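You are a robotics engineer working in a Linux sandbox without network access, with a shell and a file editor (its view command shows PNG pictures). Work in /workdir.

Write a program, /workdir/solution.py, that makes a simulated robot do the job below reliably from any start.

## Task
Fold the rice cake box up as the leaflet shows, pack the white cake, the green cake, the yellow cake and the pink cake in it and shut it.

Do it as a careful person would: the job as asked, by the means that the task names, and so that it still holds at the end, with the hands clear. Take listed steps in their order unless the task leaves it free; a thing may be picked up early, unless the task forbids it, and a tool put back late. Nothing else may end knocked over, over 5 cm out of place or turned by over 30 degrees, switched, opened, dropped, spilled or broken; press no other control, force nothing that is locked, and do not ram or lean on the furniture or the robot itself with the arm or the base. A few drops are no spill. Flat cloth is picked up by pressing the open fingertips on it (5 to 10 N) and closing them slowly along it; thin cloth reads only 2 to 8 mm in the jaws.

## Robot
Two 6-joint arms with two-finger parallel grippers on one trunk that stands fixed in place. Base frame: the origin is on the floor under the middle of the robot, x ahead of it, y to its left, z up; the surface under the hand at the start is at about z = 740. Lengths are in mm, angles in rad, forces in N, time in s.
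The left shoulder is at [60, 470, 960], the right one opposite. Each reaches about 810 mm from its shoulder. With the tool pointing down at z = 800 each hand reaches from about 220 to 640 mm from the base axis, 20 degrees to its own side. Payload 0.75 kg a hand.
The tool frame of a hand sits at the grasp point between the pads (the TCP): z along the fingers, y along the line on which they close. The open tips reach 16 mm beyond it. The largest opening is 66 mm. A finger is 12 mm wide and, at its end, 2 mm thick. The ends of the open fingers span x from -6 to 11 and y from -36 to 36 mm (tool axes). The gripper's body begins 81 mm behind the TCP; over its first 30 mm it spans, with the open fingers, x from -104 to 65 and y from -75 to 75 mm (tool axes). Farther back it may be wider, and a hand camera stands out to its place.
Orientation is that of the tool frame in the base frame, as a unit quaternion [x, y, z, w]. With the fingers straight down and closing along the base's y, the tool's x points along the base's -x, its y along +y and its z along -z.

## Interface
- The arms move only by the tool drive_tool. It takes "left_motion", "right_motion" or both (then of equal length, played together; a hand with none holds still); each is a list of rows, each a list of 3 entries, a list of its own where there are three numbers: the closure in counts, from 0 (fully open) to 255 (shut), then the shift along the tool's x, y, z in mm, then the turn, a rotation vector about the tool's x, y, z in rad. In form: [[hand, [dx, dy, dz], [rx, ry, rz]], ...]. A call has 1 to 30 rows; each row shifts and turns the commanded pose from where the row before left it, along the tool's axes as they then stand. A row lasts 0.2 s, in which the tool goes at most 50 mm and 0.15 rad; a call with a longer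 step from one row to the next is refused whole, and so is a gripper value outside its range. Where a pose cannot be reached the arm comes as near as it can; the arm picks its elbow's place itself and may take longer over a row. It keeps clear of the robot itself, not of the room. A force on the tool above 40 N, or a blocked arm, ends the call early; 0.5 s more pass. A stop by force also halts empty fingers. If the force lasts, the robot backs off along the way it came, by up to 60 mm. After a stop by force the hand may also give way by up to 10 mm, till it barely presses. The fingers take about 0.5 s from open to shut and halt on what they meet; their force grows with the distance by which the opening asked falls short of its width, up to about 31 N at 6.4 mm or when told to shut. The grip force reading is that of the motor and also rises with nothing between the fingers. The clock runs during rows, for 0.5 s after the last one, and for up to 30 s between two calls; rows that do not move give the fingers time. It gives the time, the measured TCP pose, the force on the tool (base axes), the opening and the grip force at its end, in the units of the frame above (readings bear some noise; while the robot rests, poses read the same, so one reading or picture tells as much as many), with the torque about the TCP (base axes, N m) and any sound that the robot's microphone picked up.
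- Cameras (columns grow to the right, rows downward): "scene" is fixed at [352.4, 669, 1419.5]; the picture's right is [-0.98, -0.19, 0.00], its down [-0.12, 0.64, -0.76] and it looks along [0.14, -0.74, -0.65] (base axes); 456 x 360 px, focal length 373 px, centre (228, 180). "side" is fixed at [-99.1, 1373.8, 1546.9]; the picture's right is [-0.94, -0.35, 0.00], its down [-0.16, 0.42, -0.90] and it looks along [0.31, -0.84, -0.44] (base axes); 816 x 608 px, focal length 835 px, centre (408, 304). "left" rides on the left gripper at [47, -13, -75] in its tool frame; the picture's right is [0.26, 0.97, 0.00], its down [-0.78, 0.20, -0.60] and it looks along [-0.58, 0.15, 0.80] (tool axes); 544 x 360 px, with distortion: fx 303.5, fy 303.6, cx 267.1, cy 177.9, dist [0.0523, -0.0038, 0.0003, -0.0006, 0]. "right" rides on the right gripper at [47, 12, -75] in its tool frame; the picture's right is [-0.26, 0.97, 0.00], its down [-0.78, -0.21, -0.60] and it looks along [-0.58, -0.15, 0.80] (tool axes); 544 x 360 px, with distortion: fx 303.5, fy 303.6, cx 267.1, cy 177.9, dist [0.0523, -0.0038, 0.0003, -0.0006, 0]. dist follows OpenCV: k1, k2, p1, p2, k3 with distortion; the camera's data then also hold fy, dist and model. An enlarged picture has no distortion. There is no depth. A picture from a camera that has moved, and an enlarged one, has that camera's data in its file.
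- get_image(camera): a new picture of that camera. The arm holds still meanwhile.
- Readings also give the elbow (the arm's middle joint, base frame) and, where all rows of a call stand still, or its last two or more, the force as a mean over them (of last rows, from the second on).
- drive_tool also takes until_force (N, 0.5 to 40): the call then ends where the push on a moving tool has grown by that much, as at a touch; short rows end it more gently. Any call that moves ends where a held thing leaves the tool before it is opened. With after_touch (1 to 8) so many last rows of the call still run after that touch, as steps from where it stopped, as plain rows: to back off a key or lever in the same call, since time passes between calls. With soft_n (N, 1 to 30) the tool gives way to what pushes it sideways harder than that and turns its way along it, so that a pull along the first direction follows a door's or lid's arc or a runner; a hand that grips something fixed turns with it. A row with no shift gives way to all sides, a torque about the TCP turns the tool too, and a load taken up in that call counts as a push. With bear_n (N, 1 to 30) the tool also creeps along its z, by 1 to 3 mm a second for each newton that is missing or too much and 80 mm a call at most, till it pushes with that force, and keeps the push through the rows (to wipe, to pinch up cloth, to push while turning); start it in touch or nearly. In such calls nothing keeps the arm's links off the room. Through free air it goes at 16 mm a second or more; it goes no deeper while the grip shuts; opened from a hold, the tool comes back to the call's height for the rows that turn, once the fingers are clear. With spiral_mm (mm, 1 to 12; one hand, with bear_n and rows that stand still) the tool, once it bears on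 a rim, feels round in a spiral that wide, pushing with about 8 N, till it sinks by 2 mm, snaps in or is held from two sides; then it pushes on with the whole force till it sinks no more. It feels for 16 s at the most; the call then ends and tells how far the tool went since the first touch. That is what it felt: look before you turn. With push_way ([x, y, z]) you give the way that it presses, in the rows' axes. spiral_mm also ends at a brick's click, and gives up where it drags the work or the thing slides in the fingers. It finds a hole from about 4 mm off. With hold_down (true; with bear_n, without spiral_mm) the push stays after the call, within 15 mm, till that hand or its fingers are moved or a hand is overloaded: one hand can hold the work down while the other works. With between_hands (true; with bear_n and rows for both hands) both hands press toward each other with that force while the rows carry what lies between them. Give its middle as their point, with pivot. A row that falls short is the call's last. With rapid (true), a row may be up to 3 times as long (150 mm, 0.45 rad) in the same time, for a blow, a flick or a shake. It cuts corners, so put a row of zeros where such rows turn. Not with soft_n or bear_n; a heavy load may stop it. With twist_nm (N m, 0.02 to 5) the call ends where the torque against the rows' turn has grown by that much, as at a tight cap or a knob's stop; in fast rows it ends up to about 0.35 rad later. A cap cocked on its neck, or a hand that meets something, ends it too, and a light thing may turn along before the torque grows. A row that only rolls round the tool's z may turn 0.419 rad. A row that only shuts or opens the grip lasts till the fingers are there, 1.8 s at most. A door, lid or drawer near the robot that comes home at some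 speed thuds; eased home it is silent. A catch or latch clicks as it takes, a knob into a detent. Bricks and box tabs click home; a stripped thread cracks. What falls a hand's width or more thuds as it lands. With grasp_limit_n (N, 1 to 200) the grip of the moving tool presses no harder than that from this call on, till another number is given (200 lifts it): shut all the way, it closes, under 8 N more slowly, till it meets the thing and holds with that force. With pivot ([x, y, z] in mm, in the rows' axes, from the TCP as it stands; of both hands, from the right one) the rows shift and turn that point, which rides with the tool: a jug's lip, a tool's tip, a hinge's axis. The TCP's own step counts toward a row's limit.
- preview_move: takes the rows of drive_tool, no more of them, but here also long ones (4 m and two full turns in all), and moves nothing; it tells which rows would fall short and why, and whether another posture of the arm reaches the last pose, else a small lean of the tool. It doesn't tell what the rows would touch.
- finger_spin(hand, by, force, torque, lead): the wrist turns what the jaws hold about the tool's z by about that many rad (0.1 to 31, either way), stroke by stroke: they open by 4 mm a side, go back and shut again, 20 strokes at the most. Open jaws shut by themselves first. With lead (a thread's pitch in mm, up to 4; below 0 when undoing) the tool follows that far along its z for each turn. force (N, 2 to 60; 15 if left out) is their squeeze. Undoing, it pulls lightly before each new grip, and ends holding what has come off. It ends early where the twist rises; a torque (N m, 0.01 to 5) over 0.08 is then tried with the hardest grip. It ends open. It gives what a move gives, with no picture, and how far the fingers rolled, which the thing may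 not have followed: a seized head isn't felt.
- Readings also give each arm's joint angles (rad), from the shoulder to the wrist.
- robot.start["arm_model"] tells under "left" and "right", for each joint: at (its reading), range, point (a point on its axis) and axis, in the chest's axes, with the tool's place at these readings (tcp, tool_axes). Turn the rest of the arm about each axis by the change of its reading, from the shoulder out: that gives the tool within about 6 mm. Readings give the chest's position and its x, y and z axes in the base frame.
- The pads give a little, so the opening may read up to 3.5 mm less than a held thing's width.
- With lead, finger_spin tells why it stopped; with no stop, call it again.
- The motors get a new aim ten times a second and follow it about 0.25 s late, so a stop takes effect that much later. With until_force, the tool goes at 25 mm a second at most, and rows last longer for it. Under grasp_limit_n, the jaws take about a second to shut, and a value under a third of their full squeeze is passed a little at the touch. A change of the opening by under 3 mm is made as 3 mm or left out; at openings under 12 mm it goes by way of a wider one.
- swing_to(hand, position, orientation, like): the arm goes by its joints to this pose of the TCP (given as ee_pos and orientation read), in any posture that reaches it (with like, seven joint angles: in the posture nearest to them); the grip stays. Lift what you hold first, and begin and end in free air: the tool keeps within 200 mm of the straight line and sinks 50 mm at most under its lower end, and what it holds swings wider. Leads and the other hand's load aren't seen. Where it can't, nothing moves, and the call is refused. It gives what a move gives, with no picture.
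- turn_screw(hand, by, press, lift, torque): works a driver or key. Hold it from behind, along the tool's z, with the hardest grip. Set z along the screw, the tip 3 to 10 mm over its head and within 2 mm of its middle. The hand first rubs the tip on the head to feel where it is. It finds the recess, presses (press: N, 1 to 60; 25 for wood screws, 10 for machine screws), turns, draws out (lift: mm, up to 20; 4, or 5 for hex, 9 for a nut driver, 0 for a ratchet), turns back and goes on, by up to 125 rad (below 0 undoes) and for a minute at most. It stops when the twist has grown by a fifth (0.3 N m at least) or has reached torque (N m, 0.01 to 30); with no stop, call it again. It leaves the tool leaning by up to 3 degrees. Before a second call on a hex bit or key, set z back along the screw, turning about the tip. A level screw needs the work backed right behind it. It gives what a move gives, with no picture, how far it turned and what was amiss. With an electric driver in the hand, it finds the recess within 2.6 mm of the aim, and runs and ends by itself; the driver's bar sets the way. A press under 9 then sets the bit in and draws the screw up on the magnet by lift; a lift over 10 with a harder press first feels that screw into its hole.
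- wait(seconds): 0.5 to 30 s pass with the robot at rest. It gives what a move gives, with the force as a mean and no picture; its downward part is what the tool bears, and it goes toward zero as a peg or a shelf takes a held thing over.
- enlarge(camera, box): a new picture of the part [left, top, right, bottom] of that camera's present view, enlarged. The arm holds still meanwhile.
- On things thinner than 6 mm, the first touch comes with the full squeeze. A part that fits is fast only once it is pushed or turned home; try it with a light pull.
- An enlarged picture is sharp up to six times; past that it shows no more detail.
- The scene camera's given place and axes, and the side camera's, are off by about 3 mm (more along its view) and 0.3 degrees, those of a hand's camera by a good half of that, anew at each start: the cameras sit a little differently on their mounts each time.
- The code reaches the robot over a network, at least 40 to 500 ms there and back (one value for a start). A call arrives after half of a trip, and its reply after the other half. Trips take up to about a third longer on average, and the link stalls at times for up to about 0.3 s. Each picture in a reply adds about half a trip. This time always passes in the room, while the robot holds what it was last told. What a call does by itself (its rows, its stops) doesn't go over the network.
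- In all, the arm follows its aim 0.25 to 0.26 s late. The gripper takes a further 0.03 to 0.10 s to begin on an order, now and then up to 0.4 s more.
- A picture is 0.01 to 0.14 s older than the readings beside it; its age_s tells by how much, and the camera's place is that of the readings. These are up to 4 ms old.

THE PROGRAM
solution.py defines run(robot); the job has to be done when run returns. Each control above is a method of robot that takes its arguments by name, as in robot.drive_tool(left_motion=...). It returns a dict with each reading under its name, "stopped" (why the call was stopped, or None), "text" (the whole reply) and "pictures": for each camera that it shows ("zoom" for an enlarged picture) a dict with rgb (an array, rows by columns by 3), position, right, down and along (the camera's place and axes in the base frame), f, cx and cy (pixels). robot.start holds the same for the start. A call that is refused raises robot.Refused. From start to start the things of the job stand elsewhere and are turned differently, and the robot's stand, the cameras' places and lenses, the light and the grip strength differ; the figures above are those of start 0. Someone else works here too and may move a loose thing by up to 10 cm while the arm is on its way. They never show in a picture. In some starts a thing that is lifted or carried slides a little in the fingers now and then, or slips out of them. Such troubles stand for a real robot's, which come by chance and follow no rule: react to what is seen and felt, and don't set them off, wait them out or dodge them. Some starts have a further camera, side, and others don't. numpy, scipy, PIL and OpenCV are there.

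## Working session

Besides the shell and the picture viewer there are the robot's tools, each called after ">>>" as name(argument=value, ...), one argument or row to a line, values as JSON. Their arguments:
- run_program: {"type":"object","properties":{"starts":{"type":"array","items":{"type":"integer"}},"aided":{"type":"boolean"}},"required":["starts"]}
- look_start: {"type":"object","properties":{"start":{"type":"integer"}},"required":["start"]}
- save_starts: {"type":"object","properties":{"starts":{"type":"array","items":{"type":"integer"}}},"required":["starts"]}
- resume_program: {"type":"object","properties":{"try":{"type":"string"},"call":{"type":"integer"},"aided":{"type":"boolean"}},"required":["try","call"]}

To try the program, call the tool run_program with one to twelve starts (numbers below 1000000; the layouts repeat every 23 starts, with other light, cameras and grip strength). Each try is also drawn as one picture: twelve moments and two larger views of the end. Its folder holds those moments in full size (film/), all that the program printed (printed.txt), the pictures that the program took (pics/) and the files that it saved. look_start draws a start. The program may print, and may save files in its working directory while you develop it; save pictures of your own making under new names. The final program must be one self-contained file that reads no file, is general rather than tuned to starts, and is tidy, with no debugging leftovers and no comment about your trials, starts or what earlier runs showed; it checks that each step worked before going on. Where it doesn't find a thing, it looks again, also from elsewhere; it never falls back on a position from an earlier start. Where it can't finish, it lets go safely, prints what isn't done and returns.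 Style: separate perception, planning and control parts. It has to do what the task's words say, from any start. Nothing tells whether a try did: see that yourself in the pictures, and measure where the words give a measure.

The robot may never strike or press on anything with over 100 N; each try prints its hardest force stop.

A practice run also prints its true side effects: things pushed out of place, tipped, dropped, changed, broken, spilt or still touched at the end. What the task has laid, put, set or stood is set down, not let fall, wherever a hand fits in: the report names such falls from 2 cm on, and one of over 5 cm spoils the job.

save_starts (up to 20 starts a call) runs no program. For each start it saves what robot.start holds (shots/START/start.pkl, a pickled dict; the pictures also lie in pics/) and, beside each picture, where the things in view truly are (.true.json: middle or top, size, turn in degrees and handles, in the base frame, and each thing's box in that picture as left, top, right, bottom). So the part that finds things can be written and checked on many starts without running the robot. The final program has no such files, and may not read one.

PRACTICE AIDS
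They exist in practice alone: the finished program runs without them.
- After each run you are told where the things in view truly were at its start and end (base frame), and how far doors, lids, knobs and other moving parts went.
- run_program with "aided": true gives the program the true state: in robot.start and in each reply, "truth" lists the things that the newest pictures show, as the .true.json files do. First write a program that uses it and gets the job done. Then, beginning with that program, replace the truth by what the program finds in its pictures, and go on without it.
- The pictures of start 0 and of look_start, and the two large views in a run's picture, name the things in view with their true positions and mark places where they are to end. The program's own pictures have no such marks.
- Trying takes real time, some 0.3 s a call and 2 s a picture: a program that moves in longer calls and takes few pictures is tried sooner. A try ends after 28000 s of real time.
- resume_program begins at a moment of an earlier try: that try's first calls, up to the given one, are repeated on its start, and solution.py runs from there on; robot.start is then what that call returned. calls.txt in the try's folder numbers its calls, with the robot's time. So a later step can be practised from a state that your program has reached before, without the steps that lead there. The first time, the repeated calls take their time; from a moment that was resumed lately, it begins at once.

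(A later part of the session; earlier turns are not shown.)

```bash
cd /workdir; cat src/p4_control.py
```

```text
# ======================================================================================
# Control
# ======================================================================================

STIFFNESS = vec(43, 265, 227, 10, 37, 10) * 1000
FRICTION = vec(5, 11, 10, 4, 3, 6) / 1000
FULL_SQUEEZE = 200
Servo = namedtuple("Servo", "q lead command gap load")


class Stopped(Exception):
    """A move that ended early."""


class Link:
    """The robot's controls and its latest readings."""

    def __init__(self, robot):
        self.robot, self.reading, self.clicks = robot, robot.start, 0

    def call(self, name, **arguments):
        reply = getattr(self.robot, name)(**arguments)
        if "left_ee_pos" in reply:
            self.reading = reply
        self.clicks += sum(line.count("click") for line in reply["text"].splitlines() if line.startswith("heard"))
        return reply

    def joints(self, hand):
        return np.array(self.reading[hand + "_joint angles"])[JOINTS]

    def pose(self, hand):
        return frame(Rotation.from_quat(self.reading[hand + "_orientation"]).as_matrix(), self.reading[hand + "_ee_pos"])


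def capped(v, length):
    return v * min(1, length / (np.linalg.norm(v) + 1e-9))


def between(a, b, share):
    R = a.R @ rotation(rotvec_of(a.R.T @ b.R) * share)
    return Aim(a.tip + (b.tip - a.tip) * share, R, a.gap + (b.gap - a.gap) * share, a.load + (b.load - a.load) * share)


class Hand:
    """One arm. Its aims are given in the frame of its work and hold for where the tool truly is.

    The joints are soft, so the command leads the aim by the joints' friction, their sag, and as
    much as they yield under the load that the aim asks for.
    """

    def __init__(self, name, link, tracker):
        self.name, self.link, self.tracker, self.arm = name, link, tracker, tracker.arms[name]
        self.frame, self.flip, self.sag = np.eye(4), 1, np.zeros(6)
        self.servo = self.at_rest(OPEN)

    def at_rest(self, gap):
        """The servo after a stop, when the measured pose has become the commanded one."""
        return Servo(self.link.joints(self.name), np.zeros(6), self.link.pose(self.name), gap, np.zeros(6))

    @property
    def gap(self):
        return self.link.reading[self.name + "_finger_gap"]

    @property
    def squeeze(self):
        return self.link.reading[self.name + "_grip_force"]

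    @property
    def force(self):
        return np.array(self.link.reading[self.name + "_wrist_force"])

    @property
    def tool(self):
        return self.tracker.tool(self.name, self.link.joints(self.name))

    def in_work(self, tool, gap, load=np.zeros(6)):
        return carried(Aim(apply(tool, TIP), flipped(tool[:3, :3], self.flip), gap, load), inverse(self.frame))

    @property
    def aim(self):
        return self.in_work(self.tracker.tool(self.name, self.servo.q), self.servo.gap, self.servo.load)

    def readings(self, aim, bend=None):
        tool = self.frame @ tool_of(aim, self.flip)
        return self.tracker.readings(self.name, tool, bend or (1 if self.servo.q[4] >= 0 else -1))

    def rows_for(self, a, b, step, spin, ramp):
        """How many rows it takes from one aim to the next."""
        joints = np.abs(self.readings(b) - self.readings(a)).max()
        return int(np.ceil(max(np.linalg.norm(b.tip - a.tip) / step, np.linalg.norm(rotvec_of(a.R.T @ b.R)) / spin,
                               np.linalg.norm((b.load - a.load)[:3]) / ramp, min(8, joints / 0.22), 1) - 1e-3))

    def row(self, servo, aim, steady):
        """The row that takes the servo on to this aim, and the servo after it."""
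        q, load = self.readings(aim), carried(aim, self.frame).load
        lead = servo.lead if steady else np.clip(servo.lead + 3 * (q - servo.q), -FRICTION, FRICTION)
        tool, points, directions = self.arm.chain(q + self.tracker.state[Tracker.OFFSET[self.name]])
        torque = np.cross(directions, apply(tool, TIP) - points) @ load[:3] + directions @ load[3:]
        move = inverse(servo.command) @ self.arm.forward(q + lead - self.sag + torque / STIFFNESS)
        shift, spin = capped(move[:3, 3], 49.5), capped(rotvec_of(move[:3, :3]), 0.149)
        closure = int(round(np.clip(255 * (1 - aim.gap / OPEN), 0, 255)))
        return ([closure, shift.tolist(), spin.tolist()],
                Servo(q, lead, servo.command @ frame(rotation(spin), shift), aim.gap, load))

    def go(self, *aims, **options):
        drive({self: aims}, **options)

    def ask(self, gap):
        """Makes the next move ask for this opening from its first row on."""
        self.servo = self.servo._replace(gap=gap)

    def grip(self, gap, rows=3, **options):
        self.ask(gap)
        self.go(self.aim, hold=rows - 1, **options)

    def pinch(self, way_in):
        """Comes down round a standing panel and takes it."""
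        self.go(way_in[-2], learn=0.8)
        self.go(way_in[-1], step=15, learn=0.6)
        self.grip(0.0, grasp_limit_n=FULL_SQUEEZE)

    def release(self, gap=40.0, distance=60.0):
        """Stops pressing, lets go, and draws the fingers back along themselves."""
        self.servo = self.servo._replace(load=np.zeros(6))
        self.grip(max(gap, self.servo.gap), 2, grasp_limit_n=FULL_SQUEEZE)
        self.go(backed(self.aim, distance), learn=0.6)

    def swing(self, q):
        tool = self.arm.forward(q)
        self.link.call("swing_to", hand=self.name, position=tool[:3, 3].tolist(), like=np.insert(q, 2, 0).tolist(),
                       orientation=Rotation.from_matrix(tool[:3, :3]).as_quat().tolist())
        self.servo = self.at_rest(self.servo.gap)


def subdivide(paths, step, spin, ramp):
    """The paths in rows of equal count, no row going or turning or pressing on by more than is given."""
    rows, last = {hand: [] for hand in paths}, {hand: hand.aim for hand in paths}
    for aims in zip(*paths.values()):
        aims = dict(zip(paths, aims))
        count = max(hand.rows_for(last[hand], aim, step, spin, ramp) for hand, aim in aims.items())
        for hand, aim in aims.items():
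            rows[hand] += [between(last[hand], aim, (i + 1) / count) for i in range(count)]
        last = aims
    return rows


def drive(paths, step=30.0, spin=0.12, ramp=2.5, hold=0, learn=0.0, steady=False, laden=False, **options):
    """Takes one hand or both through their aims; raises Stopped where they are kept from it.

    learn is the share of the joints' final error that counts as sag from then on. The card leaving
    the fingers ends the move only if it is laden.
    """
    pending = {hand: aims + aims[-1:] * hold for hand, aims in subdivide(paths, step, spin, ramp).items()}
    link = next(iter(paths)).link
    while all(pending.values()):
        motions = {}
        for hand, aims in pending.items():
            rows = motions[hand.name + "_motion"] = []
            for aim in aims[:30]:
                row, hand.servo = hand.row(hand.servo, aim, steady)
                rows.append(row)
        done, stop = len(rows), link.call("drive_tool", **motions, **options)["stopped"]
        if stop:
            for hand in paths:
                hand.servo = hand.at_rest(hand.servo.gap if "held thing left" in stop else min(hand.gap, hand.servo.gap))
            row = re.search(r"row (\d+)", stop)
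            if laden or "held thing left" not in stop or not row:
                raise Stopped(stop)
            done = max(int(row.group(1)) - 1, 1)
        pending = {hand: aims[done:] for hand, aims in pending.items()}
    for hand in paths:
        hand.sag = np.clip(hand.sag + learn * (link.joints(hand.name) - hand.servo.q), -0.08, 0.08)


class Stroke:
    """Plays a Straddle. The squeeze is kept up by asking for a narrower opening at every push."""

    NARROWER = 3.3

    def __init__(self, hand, way):
        self.hand, self.way, self.lean, self.ask = hand, way, way.level, OPEN
        self.press = 23.0 if way.angle < 45 else 16.0

    def seat(self):
        hand, way = self.hand, self.way
        seated = way.aim(way.level, OPEN, OPEN)
        hand.go(way.over(way.edge + 10), learn=0.8)
        hand.go(way.over(max(way.edge - 12, 8)), shifted(seated, 8 * UP), step=15, learn=0.8)
        hand.go(seated, way.aim(way.level, OPEN, OPEN, self.press), step=4, ramp=5)

    def push(self, lean, span, ask, squeeze, press=None, share=1.0, wait=1, **options):
        self.lean, self.ask = lean, ask
        self.hand.ask(ask)
        aim = self.way.aim(lean, span, ask, press or self.press, share)
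        self.hand.go(*[self.hand.aim] * wait, aim, spin=0.149, ramp=12, grasp_limit_n=squeeze, **options)

    def pry(self):
        """Lifts the edge of a panel that lies on the table; gives the fold reached."""
        hand, span, untouched = self.hand, self.way.span, self.way.angle < 2.5
        squeeze, self.ask = 11 if untouched else 7, span - 5
        for count, lean in enumerate((-4, -3, -2.2, -1.5) if untouched else (-3.1, -2, -1)):
            self.push(lean, span + 1, self.ask - self.NARROWER, squeeze, wait=0, hold=2 if count else 4, steady=untouched)
            if hand.gap < span + 1.5:
                break
        for count, lean in enumerate((12, 22, 30, 38)):
            gap, press = hand.gap, np.interp(lean, (15, 36), (self.press, 18))
            self.push(lean, gap - 0.7, self.ask - self.NARROWER, 7 if count else squeeze, press, wait=2 if count else 0)
            if hand.squeeze < 1.5 and hand.gap < gap - 3.5:
                return 20.0
        return 50.0

    def fold(self, target):
        """Folds a raised panel over towards the standing finger; gives the fold reached."""
        hand, way = self.hand, self.way
        most = next((lean for lean in range(26, 38) if way.limit(lean) >= target + 6), 38)
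        goal = way.gap_at(min(target, way.limit(most)), most)
        self.push(way.level, way.span - (3 if way.angle > 40 else 0), way.span - 7, 7, wait=0, hold=3)
        first, stalls = hand.gap, 0
        for _ in range(14):
            gap = hand.gap
            slack, ask = gap - self.ask < 2.5, max(goal - 1.5, min(self.ask - self.NARROWER, gap - 9))
            self.press += np.clip(22 - hand.force[2], -6, 0)
            self.push(min(most, self.lean + 9), ask if slack else gap - 2, ask, 7 if gap > first - 16 else 13)
            stalls = stalls + 1 if self.lean >= most and gap - hand.gap < 1.5 else 0
            if self.lean >= most and (hand.gap < goal + 0.5 or stalls >= 2):
                break
        if way.depth > 36 and 115 < way.fold_at(hand.gap, self.lean) < target - 6:
            self.bear_down(target)
        return way.fold_at(hand.gap, self.lean)

    def bear_down(self, target):
        """Rolls the load from the standing finger over to the one that lies on the panel."""
        hand, way = self.hand, self.way
        for lean, share in zip(np.linspace(self.lean, 20, 4)[1:], (0.2, -0.5, -1.0)):
            self.push(lean, hand.gap - 1, max(way.gap_at(target, 20) - 2, hand.gap - 7), 13, 22.0, share, hold=1)

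    def leave(self):
        hand, way, gap = self.hand, self.way, self.hand.gap
        path = [shifted(way.aim(self.lean, gap, gap + 4), 3 * UP)]
        for k in np.linspace(0, 1, 6)[1:]:
            opening = gap + 4 + (OPEN - 4 - gap) * min(1, 1.2 * k)
            path.append(shifted(way.aim(self.lean * (1 - k), gap + (OPEN - gap) * k, opening), 5 * UP))
        hand.ask(gap)
        hand.go(*path, way.over(way.crease.width + 24), spin=0.149, ramp=20, grasp_limit_n=FULL_SQUEEZE)
```

```bash
cd /workdir; cat src/p5_job.py
```

```text
# ======================================================================================
# The job
# ======================================================================================

class Workplace:
    """Both hands and all cameras at the table: looking, getting to the work, and making room for it."""

    LOOKOUTS = {"left": vec(290, 430, TABLE + 330), "right": vec(290, -260, TABLE + 330)}

    def __init__(self, robot):
        self.link = Link(robot)
        chest = np.array(robot.start["chest position"])
        self.tracker = Tracker({name: Arm(robot.start["arm_model"][name], chest) for name in HANDS})
        self.eyes, self.room = Eyes(self.link, self.tracker), Room()
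        self.planner = Planner(self.tracker, self.room)
        self.hands = {name: Hand(name, self.link, self.tracker) for name in HANDS}
        self.agenda = []

    @property
    def angles(self):
        return self.tracker.angles

    @property
    def locked(self):
        """Whether the inner wall stands upright inside the front wall."""
        angles = self.angles
        return angles["front"] > 80 and angles["front"] + angles["top"] + angles["inner"] > 255

    def travel(self, hand, aim, T=np.eye(4), posture=Posture(1, 1), laden=False):
        """Takes the hand through free air to an aim in the frame T."""
        hand.frame, hand.flip = T, posture.flip
        goal = hand.readings(aim, posture.bend)
        if goal[4] * hand.servo.q[4] < 0:
            self.pass_to(hand, self.aloft(hand, hand.servo.q), aim.gap, laden)
            hand.swing(self.aloft(hand, goal))
        self.pass_to(hand, goal, aim.gap, laden)

    def aloft(self, hand, q):
        """The same posture with the shoulder raised till the hand is well above the box."""
        q = q.copy()
        while self.tracker.tool(hand.name, q)[2, 3] < TABLE + 225:
            q[1] -= 0.03
        return q

    def pass_to(self, hand, q, gap, laden):
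        tools = self.planner.passage(hand.name, hand.servo.q, q, laden)
        hand.go(*[hand.in_work(tool, gap) for tool in tools], step=45, spin=0.14, ramp=10, learn=0.6, laden=laden)

    def view(self, hand, eye, target):
        """Points the hand's camera from eye at target, unless it does so already."""
        aim, tool = viewpoint(self.eyes.mounts[hand.name], eye, target), hand.tool
        if np.linalg.norm(tool[:3, 3] - tool_of(aim)[:3, 3]) > 35 or np.linalg.norm(rotvec_of(aim.R.T @ tool[:3, :3])) > 0.25:
            self.travel(hand, aim)

    def park(self, *names):
        """Takes these hands out of the way, to where they watch the box."""
        for name in names:
            self.view(self.hands[name], self.LOOKOUTS[name], edge_points(self.tracker.frames).mean(axis=0))

    def look(self, guesses=({},), cameras=HANDS):
        """Finds the box without moving the hands; tells whether that worked."""
        self.tracker.loosen(4, 1.5)
        pictures = self.eyes.pictures(cameras)
        if self.eyes.track(pictures, guesses):
            return True
        pictures += self.eyes.pictures([name for name in (*HANDS, *self.eyes.fixed) if name not in cameras], 450)
        place = place_of(self.tracker.box)
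        return self.eyes.search(pictures, place, 140, place[2] + np.arange(-60, 61, 4), guesses)

    def see(self, guesses=({},), cameras=HANDS):
        """Finds the box, from elsewhere if need be."""
        if self.look(guesses, cameras):
            return
        for shift in (vec(0, 0, 0), vec(110, 0, 30)):
            for name, hand in self.hands.items():
                self.view(hand, self.LOOKOUTS[name] + shift, apply(self.tracker.box, 50 * U))
            if self.look(guesses):
                return
        raise Failure("the box cannot be found")

    def reach_for(self, plan, names):
        """Brings these hands to the start of the plan and looks; tells whether the box is as planned."""
        self.park(*[name for name in HANDS if name not in names])
        for name in names:
            self.travel(self.hands[name], plan.way.keys[name][0], self.tracker.box, plan.postures[name])
        self.see(cameras=HANDS if len(names) == 1 else (*HANDS, "scene"))
        for name in names:
            hand, start = self.hands[name], plan.way.keys[name][0]
            hand.frame = self.tracker.box
            if np.linalg.norm(hand.aim.tip - start.tip) > 18 or np.linalg.norm(rotvec_of(start.R.T @ hand.aim.R)) > 0.15:
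                return False
        return True

    def approach(self, task, names=None):
        """Gets to the start of a task; gives the plan, fitted to the panels as they were last seen."""
        for _ in range(4):
            plan = self.make_room(task)
            if self.reach_for(plan, names or list(plan.way.keys)):
                return plan._replace(way=task(self.angles)[plan.index])
        raise Failure("the box does not stay in its place")

    def make_room(self, task):
        """Moves the box if the task cannot be done where it is; gives the plan for the task."""
        for _ in range(4):
            ways = task(self.angles)
            plan = self.planner.choose(ways, self.tracker.box)
            if plan.margin >= Planner.ENOUGH:
                return plan
            route = self.planner.route([ways] + [later(TYPICAL) for later in self.agenda])
            if len(route) < 2:
                break
            while len(route) > 1:
                route = self.slide(route)
        plan = self.planner.choose(task(self.angles), self.tracker.box)
        if plan.margin < 0:
            raise Failure("there is no place within reach to work on the box")
        return plan

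    def slides(self, route):
        moves = inverse(self.tracker.box) @ on_table(*route[1:].T)
        return [Slide(name, self.locked, moves) for name in HANDS]

    def slide(self, route):
        """Moves the box along as much of the route as one grip allows; gives the rest of the route."""
        for count in range(len(route), 1, -1):
            plan = self.planner.choose(self.slides(route[:count]), self.tracker.box)
            if plan.margin > (6 if count > 2 else -5):
                break
        else:
            raise Failure("the box is out of reach")
        name, = plan.way.keys
        if not self.reach_for(plan, [name]):
            return []
        hand, way = self.hands[name], self.slides(route[:count])[plan.index]
        path = [aim._replace(gap=0.0 if self.locked else OPEN) for aim in way.keys[name][2:-1]]
        if self.locked:
            hand.pinch(way.way_in)
            press = 0.0
        else:
            hand.go(way.way_in[1], learn=0.8)
            press = 9.0
            hand.go(path[0], path[0]._replace(load=pressing(press)), step=4, ramp=4)
        hold = inverse(hand.tool) @ self.tracker.box
        drag = 0.3 * press * unit(np.diff([aim.tip for aim in path], axis=0))
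        hand.go(*[aim._replace(load=pressing(press) + np.r_[f, 0, 0, 0]) for aim, f in zip(path[1:], drag)],
                step=15, spin=0.08, hold=1)
        self.tracker.assume_place(place_of(hand.tool @ hold), 6, 4)
        hand.servo = hand.servo._replace(load=np.zeros(6))
        hand.go(hand.in_work(hand.tool, hand.servo.gap))
        hand.release(distance=80 - hand.aim.tip[2])
        self.see()
        astray = np.abs(place_of(inverse(on_table(*route[count - 1])) @ self.tracker.box)) > (20, 20, 10)
        return [] if astray.any() else route[count - 1:]

    def free_hands(self):
        """After a stop: opens the hands and draws them back."""
        for hand in self.hands.values():
            if hand.tool[2, 3] < TABLE + 220:
                try:
                    hand.release(min(OPEN, hand.gap + 14), 20)
                    hand.go(shifted(backed(hand.aim, 25), 35 * UP))
                except Stopped:
                    continue


class Job(Workplace):
    """The steps of the job. Each does its work again until the cameras show it done."""

    def __init__(self, robot):
        super().__init__(robot)
        self.cakes = {}

    def steps(self):
        """What is to be done, each with its method and the task that needs room."""
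        def panel(name, **rests):
            return f"raising the {name}", partial(self.raise_panel, name, **rests), partial(Straddle.ways, name)

        ears = [f"{side} {end} ear" for end in ("front", "back") for side in HANDS]
        return [
            ("finding the blank", self.survey, None),
            *[panel(f"{side} side", wanted=81, enough=72, fold=160) for side in HANDS],
            *[(f"folding in the {name}", partial(self.fold_ear, name), partial(EarRoll.ways, name)) for name in ears],
            ("locking the front wall", self.lock_front, FrontRoll.ways),
            *[panel(f"{side} wing", wanted=86, enough=82, fold=169) for side in HANDS],
            panel("flap", wanted=60, enough=52, fold=135),
            ("creasing the back wall", self.crease_back, TipBack.ways),
            *[(f"packing the {name} cake", partial(self.pack, name), partial(Place.ways, [name])) for name in CAKES],
            ("shutting the lid", self.shut, Closing.ways),
        ]

    def persist(self, attempt, done, tries, guesses=lambda: ({},)):
        """Makes attempts until done() holds; tells whether it does in the end."""
        for count in range(tries):
            if done():
                return True
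            try:
                attempt(count)
            except Stopped:
                self.free_hands()
                self.tracker.loosen(10, 5)
                self.see(guesses())
        return done()

    # ---- finding things ----------------------------------------------------------------

    def survey(self):
        """Finds the blank, the arms' errors, the cakes and the obstacles."""
        eyes, everywhere = self.eyes, (vec(400, 100), 270, np.arange(-180, 180, 5))
        pictures = list(eyes.fixed.values())
        if not eyes.search(pictures, *everywhere):
            for name, hand in self.hands.items():
                self.view(hand, self.LOOKOUTS[name], vec(400, 100, TABLE))
            if not eyes.search([eyes.picture(name) for name in (*HANDS, *eyes.fixed)], *everywhere):
                raise Failure("the blank cannot be found")
        self.park(*HANDS)
        for name, hand in self.hands.items():
            for aim in [None] + self.planner.tour(name, eyes.mounts[name], hand.servo.q, 4):
                if aim:
                    self.travel(hand, aim)
                views = eyes.pictures([name, "scene"])
                pictures.append(views[0])
                if not eyes.track(views):
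                    self.see()
            self.park(name)
        pictures += self.survey_cakes(pictures)
        self.room.carve(eyes.views(pictures), self.tracker.frames, list(self.cakes.values()))

    def survey_cakes(self, pictures):
        """Notes where the cakes are; gives the further pictures that this took."""
        def on_board(x, y):
            return TABLE + BOARD_THICKNESS

        finds = [self.eyes.find_cake(name, pictures, vec(430, 0), 450, on_board) for name in ("yellow", "green")]
        centre = np.mean([cake[:2] for cake in finds if cake] or [(430, -200)], axis=0)
        closer = [self.view_from_above(centre, turned) for turned in (-35, 35)]
        finds = {name: self.eyes.find_cake(name, closer, centre, 200, on_board) for name in CAKES}
        self.cakes = {name: cake for name, cake in finds.items() if cake}
        return closer

    def view_from_above(self, place, turned=0.0):
        """A picture of this place by the right hand's camera."""
        hand, target = self.hands["right"], vec(*place[:2], TABLE)
        away = (target - hand.arm.shoulder) * vec(1, 1, 0)
        back = max(170, np.linalg.norm(away) - 430)
        self.view(hand, target - back * turn(UP, turned * 170 / back) @ unit(away) + 300 * UP, target)
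        return self.eyes.picture("right")

    def inside(self, x, y, spare=0.0):
        u, v, _ = apply(inverse(self.tracker.box), (x, y, TABLE))
        return abs(u - 1.6) < 77 - spare and abs(v) < 85 - spare

    def floor_at(self, x, y):
        return TABLE + (CARD if self.inside(x, y) else BOARD_THICKNESS if self.room.raised(x, y) else 0)

    def find_cake(self, name):
        """Looks for the cake where it was last seen, then farther and from elsewhere."""
        last = vec(*self.cakes[name][:2]) if name in self.cakes else vec(430, -150)
        cake = self.eyes.find_cake(name, [self.view_from_above(last)], last, 140, self.floor_at)
        for place in (last, self.tracker.box[:2, 3], vec(400, -250)):
            if cake is None:
                pictures = [self.view_from_above(place, 30), *map(self.eyes.picture, ("left", *self.eyes.fixed))]
                cake = self.eyes.find_cake(name, pictures, place, 330, self.floor_at)
        if cake is None:
            raise Failure(f"the {name} cake cannot be found")
        self.cakes[name] = cake

    # ---- folding -----------------------------------------------------------------------

    def raise_panel(self, name, wanted, enough, fold):
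        """Folds a side, a wing or the flap beyond upright till it rests at the wanted angle."""
        def guesses(*rests):
            ears = {ear: (min(self.angles[ear], -12), 14) for ear in HINGES if PANELS[ear].parent == name}
            return [{name: (rest, 7), **(ears if rest > 60 else {})} for rest in rests]

        def attempt(count):
            plan = self.approach(partial(Straddle.ways, name))
            way, (hand,) = plan.way, plan.way.keys
            stroke = Stroke(self.hands[hand], way)
            stroke.seat()
            rest = max(way.angle, spring_back(stroke.pry() if way.flat else stroke.fold(fold)))
            stroke.leave()
            self.tracker.loosen(5, 2)
            self.see(guesses(rest, *([(rest + way.angle) / 2] if rest > way.angle + 25 else []), way.angle))

        self.persist(attempt, lambda: self.angles[name] >= enough, 8, lambda: guesses(self.angles[name], 25, 50, 75))
        self.persist(attempt, lambda: not enough <= self.angles[name] < wanted, 2, lambda: guesses(self.angles[name]))
        if self.angles[name] < enough:
            raise Failure(f"the {name} does not stay up")

    def fold_ear(self, name):
        def attempt(count):
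            way = self.approach(partial(EarRoll.ways, name)).way
            hand = self.hands[next(iter(way.keys))]
            hand.pinch([way.aim(way.angle, 36.0, 28), way.aim(way.angle, 36.0)])
            fold = min(160 + 3 * count, 166)
            hand.go(*map(way.aim, np.linspace(way.angle, fold, 22)[1:]), spin=0.149, hold=1)
            hand.go(*map(way.aim, np.linspace(fold, 92, 9)[1:]), spin=0.149)
            hand.release(30.0, 48)
            self.tracker.loosen(6, 4)
            self.see([{name: (angle, 8)} for angle in (80, 55, way.angle)])

        def guesses():
            return [{name: (angle, 10)} for angle in (self.angles[name], 25, 55, 80)]

        if not self.persist(attempt, lambda: self.angles[name] >= 77, 4, guesses) and self.angles[name] < 70:
            raise Failure(f"the {name} does not stay in")

    def lock_front(self):
        """Rolls the front wall up and over the ears, and clicks the inner wall's tabs into their slots."""
        left, right = self.hands.values()

        def stages(*rests):
            return [dict(zip(("front", "top", "inner"), ((a, spread) for a in angles))) for *angles, spread in rests]

        flat, curled, loose, home = (3, 0, 0, 5), (50, 45, 2, 8), (54, 55, 33, 9), (90, 82, 98, 3)

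        def attempt(count):
            plan = self.approach(FrontRoll.ways, ["left"])
            way, wall = plan.way, self.angles["left side"]
            left.pinch(way.way_in)
            left.go(way.hold(0))
            self.tracker.assume_angle("left side", 90, 2)
            self.travel(right, way.over, left.frame, plan.postures["right"])
            self.look(cameras=("right", "scene"))
            right.frame = self.tracker.box
            if self.angles["top"] + self.angles["inner"] < 50:
                self.curl_front(way)
            clicks = self.link.clicks
            self.tuck_front(way)
            left.release()
            self.tracker.assume_angle("left side", max(wall, 84), 4)
            self.see(stages(home) if self.link.clicks >= clicks + 2 else stages(home, loose, curled, flat))

        if not self.persist(attempt, lambda: self.locked, 4, lambda: stages(loose, curled, flat, home)):
            raise Failure("the inner wall does not click in")

    def curl_front(self, way):
        left, right = self.hands.values()
        left.go(way.hold(8), spin=0.05, hold=1)
        right.go(way.lifter((-196, 22)), learn=0.8)
        right.go(way.lifter((-190, 9)), learn=0.5)
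        drive({left: [way.hold(tilt) for tilt in (8, 3, 0)],
               right: [way.lifter((-178, 9)), way.raising(21), way.raising(25)]}, step=6)
        right.go(*map(way.raising, range(31, 62, 6)), *way.curling(), step=9)
        right.go(*way.leaving(), step=20)

    def tuck_front(self, way):
        right, entering = self.hands["right"], way.entering()
        right.go(*entering[:2], learn=0.8)
        right.go(*entering[2:], step=10)
        right.go(*[way.tucking(*stage) for stage in ((195, 17, 3), (210, 12, 6), (220, 8, 6))], step=5, hold=1)
        right.go(*[way.tucking(*stage) for stage in ((230, 4, 5), (240, 0, 5), (248, 0, 4))], step=4, hold=1)
        right.ask(0.0)
        right.go(way.clamp(0, 2), hold=1, grasp_limit_n=FULL_SQUEEZE)
        right.go(way.clamp(8), spin=0.05, hold=1)
        right.go(way.clamp(-2, 3), spin=0.05, hold=1)
        right.release(40.0, 70)

    def crease_back(self):
        def guesses():
            return [{"back": (back, 7), "lid": (2, 3)} for back in (30, 10, 48)]

        def attempt(count):
            way = self.approach(TipBack.ways).way
            hand = self.hands[next(iter(way.keys))]
            hand.pinch(way.way_in)
            hand.go(*[way.aim(angle, 4) for angle in np.linspace(0, 97, 15)[1:]], hold=2)
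            hand.go(*[way.aim(angle, angle / 25) for angle in np.linspace(97, 0, 13)[1:]], spin=0.149, hold=1)
            hand.release()
            self.tracker.loosen(8, 3)
            self.see(guesses())

        if not self.persist(attempt, lambda: self.angles["back"] >= 20, 3, guesses):
            raise Failure("the back wall does not take a crease")

    # ---- packing -----------------------------------------------------------------------

    def packed(self, name):
        return name in self.cakes and self.inside(*self.cakes[name][:2], spare=22)

    def pack(self, name):
        def attempt(count):
            self.make_room(partial(Place.ways, [name]))
            self.park("left")
            self.find_cake(name)
            if not self.packed(name):
                pick = self.pick_up(name)
                if pick:
                    self.set_down(name, pick)

        if not self.persist(attempt, lambda: self.packed(name), 6):
            raise Failure(f"the {name} cake does not get into the box")
        self.room.measure([cake for other, cake in self.cakes.items() if not self.packed(other)])

    def pick_up(self, name):
        """Takes the cake with a lean that also suits its slot; gives the plan, or None if it has not got it."""
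        hand, cake = self.hands["right"], self.cakes[name]
        self.room.measure([other for key, other in self.cakes.items() if key != name and not self.packed(key)])
        options = []
        for pitch in Place.PITCHES:
            plan = self.planner.choose([Pick(yaw, pitch) for yaw in (0, 90, 180, 270)], cake.frame)
            margin = min(plan.margin, self.planner.choose([Place([name], pitch)], self.tracker.box).margin)
            options.append((min(margin, Planner.COMFORT) - abs(pitch - 22) / 5, margin, pitch, plan))
        _, margin, _, plan = max(options)
        if margin < -5:
            raise Failure(f"the {name} cake is out of reach")
        over, grip, lifted = plan.way.keys["right"]
        self.travel(hand, over, cake.frame)
        seen = self.eyes.find_cake(name, [self.eyes.picture("right")], cake, 40, self.floor_at)
        if seen is None or np.hypot(seen.x - cake.x, seen.y - cake.y) > 20:
            return None
        self.cakes[name] = seen._replace(yaw=cake.yaw + (seen.yaw - cake.yaw + 45) % 90 - 45)
        hand.frame = self.cakes[name].frame
        hand.go(backed(grip, 32), learn=0.8)
        hand.go(grip, step=12, learn=0.6)
        hand.grip(0.0, 8, grasp_limit_n=3)
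        if not CAKE_SIZE[0] - 6 < hand.gap < CAKE_SIZE[0] + 6:
            hand.release(OPEN, 70)
            return None
        hand.go(lifted._replace(gap=0.0), step=20, laden=True)
        return plan

    def set_down(self, name, pick):
        """Sets the held cake into its slot, or back where it was if the slot is no longer within reach."""
        hand, way, home = self.hands["right"], Place([name], pick.way.pitch), self.cakes[name].frame
        for _ in range(3):
            self.travel(hand, way.aim(name, 66), self.tracker.box, laden=True)
            if not self.look() or self.planner.choose([way], self.tracker.box).margin < -5:
                break
            hand.frame = self.tracker.box
            if np.linalg.norm(hand.aim.tip - way.aim(name, 66).tip) < 12:
                hand.go(way.aim(name, 52), way.aim(name, 12), step=15, learn=0.6, laden=True)
                self.lower(way.aim(name, 1))
                self.look()
                slot = apply(self.tracker.box, (*SLOTS[name], 0))
                self.cakes[name] = self.eyes.find_cake(name, self.eyes.pictures(HANDS), slot, 40, self.floor_at) \
                    or self.cakes[name]
                return
        self.travel(hand, pick.way.keys["right"][2]._replace(gap=0.0), home, laden=True)
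        self.lower(pick.way.grip._replace(gap=0.0))
        self.see()

    def lower(self, aim):
        hand = self.hands["right"]
        hand.go(aim, step=5, laden=True)
        hand.grip(hand.gap + 7)
        hand.go(shifted(hand.aim, 18 * UP), shifted(hand.aim, 85 * UP), step=15, learn=0.6)

    # ---- shutting ----------------------------------------------------------------------

    def shut(self):
        left, right = self.hands.values()

        def guesses():
            stages = (88, 93, 88, 3), (75, 70, 75, 7), (62, 45, 72, 8), (55, 20, 72, 8), (35, 5, 72, 8)
            return [dict(zip(("back", "lid", "flap"), ((a, spread) for a in angles))) for *angles, spread in stages]

        def attempt(count):
            way = self.approach(Closing.ways).way
            drive({left: [way.behind], right: [way.tucker((-98, 38))]}, learn=0.8)
            right.go(way.tucker((-87, 36)), step=10, learn=0.5)
            left.go(*way.raising(), way.on_lid(70, 22, 44), step=16)
            left.go(*[way.on_lid(*stage) for stage in ((82, 26, 44), (90, 32, 45), (91, 45, 48))], step=8)
            left.go(way.on_lid(91, 55, 52), way.on_lid(91, 62, 53), step=6, hold=1)
            self.tracker.assume_angle("back", 90, 2)
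            self.tracker.assume_angle("lid", 60, 5)
            if self.look(cameras=(*HANDS, "scene")):
                left.frame = right.frame = self.tracker.box
            self.tuck_flap(way, self.angles["back"] + self.angles["lid"] - 90, self.angles["flap"])
            self.park(*HANDS)
            self.see(guesses(), (*HANDS, "scene"))

        if not self.persist(attempt, lambda: self.angles["back"] > 82 and self.angles["back"] + self.angles["lid"] > 175,
                            3, guesses):
            raise Failure("the lid does not stay shut")

    def tuck_flap(self, way, lid, flap):
        left, right = self.hands.values()

        def on_flap(*stage):
            return way.tucker(way.flap_point(*stage))

        touch = way.flap_point(lid, flap, 25)
        right.go(*map(way.tucker, ((-98, 50), touch + (-30, 0), touch + (-8, 6))), step=15, learn=0.6)
        right.go(*[on_flap(lid + 4 * k, flap + (110 - flap) * k, 25) for k in (0, 0.5, 1)], step=6, hold=1)
        drive({left: [way.on_lid(90, 70, 52), way.on_lid(90, 78, 50)],
               right: [on_flap(72, 108, 24), on_flap(79, 103, 17)]}, step=5, hold=1)
        drive({left: [way.on_lid(90, 82, 50, 1), way.on_lid(90, 84, 50, 1)],
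               right: [way.tucker((-85, 66)), way.tucker((-100, 75))]}, step=5, hold=1)
        right.go(way.tucker((-80, 100)), way.tucker((-50, 85)), step=15, learn=0.6)
        right.go(way.tucker((-50, 55), 2), step=6, hold=1)
        left.go(*way.away(), step=15)
        right.go(way.tucker((-55, 80)), way.tucker((-120, 150)), step=15)


def run(robot):
    job = Job(robot)
    steps = job.steps()
    for number, (_, step, _) in enumerate(steps):
        job.agenda = [task for _, _, task in steps[number:] if task]
        try:
            step()
        except (Failure, Stopped, robot.Refused) as trouble:
            job.free_hands()
            print(f"Given up: {trouble}. Not done: {', '.join(what for what, _, _ in steps[number:])}.")
            return
    print("The box is folded, packed and shut.")
```

```bash
cd /workdir; cat dev/harness.py; cat dev/dryrun.py; cat dev/build.sh; cat dev/mont.py
```

```text
"""wraps the program with logs, overlays and stage pickles"""
import os
for k in('OMP_NUM_THREADS','OPENBLAS_NUM_THREADS'): os.environ[k]='1'
import sys,pickle,glob,time,traceback,types
sys.path.insert(0,'/workdir/dev')
import numpy as np, cv2
cv2.setNumThreads(1)
import program as P
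from program import *
LOG=None;S=types.SimpleNamespace(job=None,truth={},fresh=set())
def fmt(x):
    if isinstance(x,np.ndarray): return '['+' '.join(f'{v:.1f}' if abs(v)<30 else f'{v:.0f}' for v in x.ravel())+']'
    if isinstance(x,(float,np.floating)): return f'{x:.1f}'
    return str(x)
def log(*a):
    global LOG
    LOG=LOG or open('log.txt','a');print(getattr(S.job.link,'count',0) if S.job else 0,*map(fmt,a),file=LOG,flush=True)
SHORT={'front':'F','top':'T','inner':'I','back':'B','lid':'L','flap':'Fl','left side':'sL','right side':'sR','left front ear':'feL','right front ear':'feR','left back ear':'beL','right back ear':'beR','left wing':'wL','right wing':'wR'}
TRUTH={'front':'front wall','top':'wall top','inner':'inner wall','back':'back wall','flap':'lid flap','left wing':'left lid wing','right wing':'right lid wing'}
def true_angles(): return {n:S.truth['rice cake box '+TRUTH.get(n,n)]['now'] for n in HINGES if 'rice cake box '+TRUTH.get(n,n) in S.truth}
def wrapm(cls,name):
    def deco(f):
        old=getattr(cls,name);setattr(cls,name,lambda *a,**k:f(old,*a,**k))
    return deco
@wrapm(Link,'call')
def _(old,s,name,**k):
    r=old(s,name,**k);s.count=getattr(s,'count',0)+1
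    t=r.get('truth')
    if name in('drive_tool','swing_to'): S.fresh=set()
    elif t:
        for x in (t['things'] if isinstance(t,dict) else t): S.truth[x['name']]=x;S.fresh.add(x['name'])
    if r.get('stopped'): log('STOP',r['stopped'][:150],[np.round(r[h+'_wrist_force']).tolist() for h in HANDS])
    for line in r['text'].split('\n'):
        if 'heard' in line or 'short' in line or 'reach' in line: log('  >>',line[:200])
    if name=='swing_to': log('swing',k['hand'],np.degrees(k['like']).round(),np.degrees(s.joints(k['hand'])).round())
    return r
@wrapm(Picture,'__init__')
def _(old,s,name,data,q=None):
    old(s,name,data,q);s.rgb=data['rgb'];s.n=getattr(S.job.link,'count',0) if S.job else 0
def overlay(pic,frames,tag=''):
    im=np.ascontiguousarray(pic.rgb[...,::-1]).copy();e=silhouette(pic.eye,frames)
    for p,t in zip(pic.project(e.point),e.on_table):
        if pic.covers(p,0): cv2.circle(im,(int(p[0]*16),int(p[1]*16)),12,(0,0,255) if t else (255,0,0),-1,cv2.LINE_AA,4)
    cv2.imwrite(f'v{pic.n:04d}_{pic.name}{tag}.jpg',im)
@wrapm(Tracker,'fit')
def _(old,s,*a,**k):
    f=old(s,*a,**k);S.fits.append(f'{f.agree:.0f}/{f.seen:.0f}');return f
S.fits=[]
def state_text(tr):
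    ta=true_angles();a=tr.angles;b=S.truth.get('rice cake box');p=place_of(tr.box);s=fmt(p)
    if b and 'rice cake box' in S.fresh:
        d=p-vec(*b['centre'][:2],b['yaw']+90);d[2]=(d[2]+180)%360-180;s+=' err'+fmt(d.round())+(f" tilt{b['tilt']}" if b['tilt'] else '')
    for n in HINGES:
        t=ta.get(n) if 'rice cake box '+TRUTH.get(n,n) in S.fresh else None
        if abs(a[n])>1.5 or abs(t or 0)>1.5:
            old=S.shown.get(n)
            if old is None or abs(old-a[n])>2.5 or (t is not None and abs(t-a[n])>3):
                s+=f' {SHORT[n]}={a[n]:.0f}'+('' if t is None else f'({t:.0f})');S.shown[n]=a[n]
    return s
S.shown={}
@wrapm(Eyes,'track')
def _(old,s,pictures,guesses=({},)):
    S.fits=[];ok=old(s,pictures,guesses)
    for p in pictures: overlay(p,s.tracker.frames,'' if ok else '_X')
    log('look' if ok else 'LOST',''.join(p.name[:1] if p.name in HANDS else p.name[:2].upper() for p in pictures),','.join(S.fits),state_text(s.tracker));return ok
@wrapm(Eyes,'find_cake')
def _(old,s,name,pictures,centre,reach,floor_at):
    c=old(s,name,pictures,centre,reach,floor_at);t=S.truth.get(name+' cake')
    log('cake',name,len(pictures),reach,'none' if c is None else f'{c.x:.0f} {c.y:.0f} y{c.yaw:.0f} f{c.floor-740:.0f} s{c.score:.2f}',
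        '' if not t else f"true {t['centre']} {t['yaw']} t{t['tilt']}" if c is None else f"err {c.x-t['centre'][0]:.0f} {c.y-t['centre'][1]:.0f} {c.floor+15-t['centre'][2]:.0f} y{(c.yaw-t['yaw']+45)%90-45:.0f} t{t['tilt']}");return c
@wrapm(Planner,'route')
def _(old,s,agenda):
    t=time.process_time();r=old(s,agenda);log('route',r[0],'->',r[-1],len(r),f'{time.process_time()-t:.0f}s');return r
@wrapm(Workplace,'reach_for')
def _(old,s,plan,names):
    log('reach',type(plan.way).__name__,f'm={plan.margin:.0f}',' '.join(f'{h[0]}{p.flip:+d}{p.bend:+d}' for h,p in plan.postures.items()));ok=old(s,plan,names)
    if not ok: log('NOT AS PLANNED')
    return ok
def fingers(h):
    T=inverse(h.frame)@h.tool;return f'A/B {fmt(apply(T,[0,-h.flip*h.gap/2,16]))} {fmt(apply(T,[0,h.flip*h.gap/2,16]))} gap {h.gap} F {fmt(h.frame[:3,:3].T@h.force)} q {np.degrees(h.link.joints(h.name)).round().astype(int).tolist()}'
@wrapm(Stroke,'seat')
def _(old,s):
    old(s);s.trace=[];log('seated',f'{s.way.angle:.0f} d={s.way.depth:.0f}',fingers(s.hand))
@wrapm(Stroke,'push')
def _(old,s,*a,**k):
    old(s,*a,**k);s.trace.append(f'{s.lean:.0f}:{s.hand.gap:.0f}/{s.hand.squeeze:.0f}/{s.hand.force[2]:.0f}')
for _n in('pry','fold'):
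    @wrapm(Stroke,_n)
    def _(old,s,*a,_n=_n):
        r=old(s,*a);log(_n,f'{r:.0f}',' '.join(s.trace));return r
@wrapm(Hand,'grip')
def _(old,s,gap,*a,**k):
    old(s,gap,*a,**k)
    if gap==0: log('gripped',s.name[0],fingers(s),s.squeeze)
def room_picture(job):
    h=job.room.heights;im=cv2.applyColorMap(np.clip(h*1.2,0,255).astype('u1'),cv2.COLORMAP_JET);im[h==0]=0
    im=cv2.resize(im,None,fx=4,fy=4,interpolation=cv2.INTER_NEAREST)
    for p in edge_points(job.tracker.frames): cv2.circle(im,(int((p[1]+705)*.4),int((p[0]+5)*.4)),0,(255,255,255),-1)
    for c in job.cakes.values(): cv2.circle(im,(int((c.y+705)*.4),int((c.x+5)*.4)),10,(0,255,255),1)
    cv2.imwrite('room.png',im[::-1,::-1])
def save(job,number):
    robot,reading,agenda=job.link.robot,job.link.reading,job.agenda;job.link.robot=None;job.agenda=[];job.link.reading={k:v for k,v in reading.items() if k!='pictures'}
    keep=job.room.cells,job.room.distance,job.eyes.fixed;job.room.cells=job.room.distance=None
    job.eyes.fixed={n:Picture.__new__(Picture) for n in keep[2]}
    for n,p in keep[2].items(): job.eyes.fixed[n].__dict__={k:v for k,v in p.__dict__.items() if k not in('rgb','colour')}
    pickle.dump((job,number),open(f"stage{number:02d}_c{getattr(job.link,'count',0)}_t{S.time:.1f}.pkl",'wb'))
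    job.link.robot,job.link.reading,job.agenda=robot,reading,agenda;job.room.cells,job.room.distance,job.eyes.fixed=keep
def load(path,robot=None):
    job,number=pickle.load(open(path,'rb'));job.link.robot=robot;job.room.cells=Room().cells
    job.room.measure([c for n,c in job.cakes.items() if not job.packed(n)]);S.job=job;return job,number
def run(robot,until=99,stage=None):
    if stage:
        job,first=load(glob.glob('/workdir/runs/'+stage)[0],robot)
    else: job,first=Job(robot),0
    S.job=job;steps=job.steps();t0=time.process_time()
    for number,(what,step,_) in list(enumerate(steps))[first:until]:
        S.time=job.link.reading['time_s'];log('=====',number,what,f't={S.time:.0f} cpu={time.process_time()-t0:.0f}')
        if number: save(job,number)
        job.agenda=[task for _,_,task in steps[number:] if task]
        try: step()
        except (Failure,Stopped,robot.Refused) as trouble:
            log('GIVEN UP',trouble);job.free_hands();print('GIVEN UP at',number,trouble);return
        except Exception:
            log(traceback.format_exc());print('CRASH at',number,traceback.format_exc().splitlines()[-1]);return
        if number==0: room_picture(job)
    S.time=job.link.reading['time_s'];save(job,number+1);log('END',f't={S.time:.0f} cpu={time.process_time()-t0:.0f}');print('END')
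"""kinematic stand-in for the robot: checks the program's logic and the planner"""
from harness import *
from t_perc import truth
import program as P
class Fake:
    class Refused(Exception): pass
    def __init__(s,st):
        s.start=st;s.r={k:v for k,v in st.items() if k!='pictures'};s.rows=0
        s.arms={h:Arm(st['arm_model'][h],np.array(st['chest position'])) for h in HANDS}
        s.T={h:s.arms[h].forward(np.array(st[h+'_joint angles'])[JOINTS]) for h in HANDS}
    def set(s,h,T,bend=None):
        q0=np.array(s.r[h+'_joint angles'])[JOINTS];q=wrap(s.arms[h].solve(T[:3,3],T[:3,:3],bend or np.sign(q0[4]))[0]);s.T[h]=T
        if bend is None and np.abs(q-q0).max()>.45: log('!! jump',h,np.degrees(q0),np.degrees(q))
        s.r[h+'_joint angles']=np.insert(q,2,0);s.r[h+'_ee_pos']=T[:3,3];s.r[h+'_orientation']=Rotation.from_matrix(T[:3,:3]).as_quat()
    def drive_tool(s,**k):
        for h in HANDS:
            for g,d,r in k.get(h+'_motion',[]):
                s.set(h,s.T[h]@nudge(np.r_[d,r]));s.r[h+'_finger_gap']=49. if k.get('grasp_limit_n')==3 else 66*(1-g/255);s.r[h+'_grip_force']=7.
        n=max(len(k.get(h+'_motion',[])) for h in HANDS);s.r['time_s']+=.2*n+.8;s.r['stopped']=None;s.r['text']='';return dict(s.r)
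    def swing_to(s,hand,position,orientation,like):
        s.set(hand,frame(Rotation.from_quat(orientation).as_matrix(),position),np.sign(like[5]));return dict(s.r)
def mock(job,T):
    def track(pictures,guesses=({},)):
        for n,(a,sp) in guesses[0].items(): job.tracker.assume_angle(n,a,1)
        return True
    job.eyes.track=track;job.eyes.picture=lambda *a,**k:None
    def find(name,pictures,centre,reach,floor_at):
        if job.inside(*centre[:2]): return Cake(*centre[:2],0,743,1)
        t=T[name+' cake'];return Cake(*t['centre'][:2],t['yaw'],752,1)
    job.eyes.find_cake=find
if __name__=='__main__':
    P.Stroke.fold=lambda s,t:t
    os.makedirs('/workdir/t/dry',exist_ok=True);os.chdir('/workdir/t/dry');open('log.txt','w')
    for a in sys.argv[1:]:
        if a.isdigit():
            n=int(a);st=pickle.load(open(f'/workdir/shots/{n}/start.pkl','rb'));T=truth(n);robot=Fake(st);job=S.job=Job(robot)
            pics=list(job.eyes.fixed.values());job.eyes.search(pics,vec(400,100),270,np.arange(-40,90,5))
            for h in HANDS:
                p=Picture(h,st['pictures'][h],job.link.joints(h));job.eyes.track([p]);pics.append(p)
            mock(job,T);job.cakes={c:job.eyes.find_cake(c,0,(0,0),0,0) for c in CAKES}
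            job.room.carve(job.eyes.views(pics),job.tracker.frames,list(job.cakes.values()));room_picture(job);job.park(*HANDS)
            log('tour',[len(job.planner.tour(h,job.eyes.mounts[h],job.hands[h].servo.q,40)) for h in HANDS])
        else:
            job,_=load(glob.glob(f'/workdir/runs/{a}/stage01*')[0]);r=job.link.reading;robot=Fake.__new__(Fake);robot.r=dict(r);robot.arms=job.tracker.arms
            robot.T={h:job.hands[h].servo.command for h in HANDS};job.link.robot=robot
            for h in job.hands.values(): h.sag*=0
            mock(job,{c+' cake':dict(centre=k[:2],yaw=k.yaw) for c,k in job.cakes.items()})
        steps=job.steps();log('#####',a,place_of(job.tracker.box))
        for number,(what,step,_) in list(enumerate(steps))[1:]:
            job.agenda=[task for _,_,task in steps[number:] if task];log('=',what)
            try: step()
            except Failure as e: log('FAIL',e);break
        log('t',robot.r['time_s'])
#!/bin/bash
cd /workdir; cat src/p[1-9]_*.py > dev/program.py
import sys
from PIL import Image, ImageDraw
import os
def mont(fs,cols=3,w=None,out='/tmp/m.png'):
    ims=[Image.open(f).convert('RGB') for f in fs]
    w=w or ims[0].size[0]
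    ims=[m.resize((w,int(m.size[1]*w/m.size[0])),Image.LANCZOS) for m in ims]
    h=max(m.size[1] for m in ims)
    rows=(len(ims)+cols-1)//cols
    W=Image.new('RGB',(w*min(cols,len(ims)),h*rows))
    for i,m in enumerate(ims):
        d=ImageDraw.Draw(m); t=os.path.basename(fs[i])[:-4]; d.rectangle([0,0,7*len(t),12],fill='black'); d.text((1,0),t,fill='yellow')
        W.paste(m,((i%cols)*w,(i//cols)*h))
    W.save(out)
if __name__=='__main__':
    mont(sys.argv[3:],int(sys.argv[1]),int(sys.argv[2]))
```

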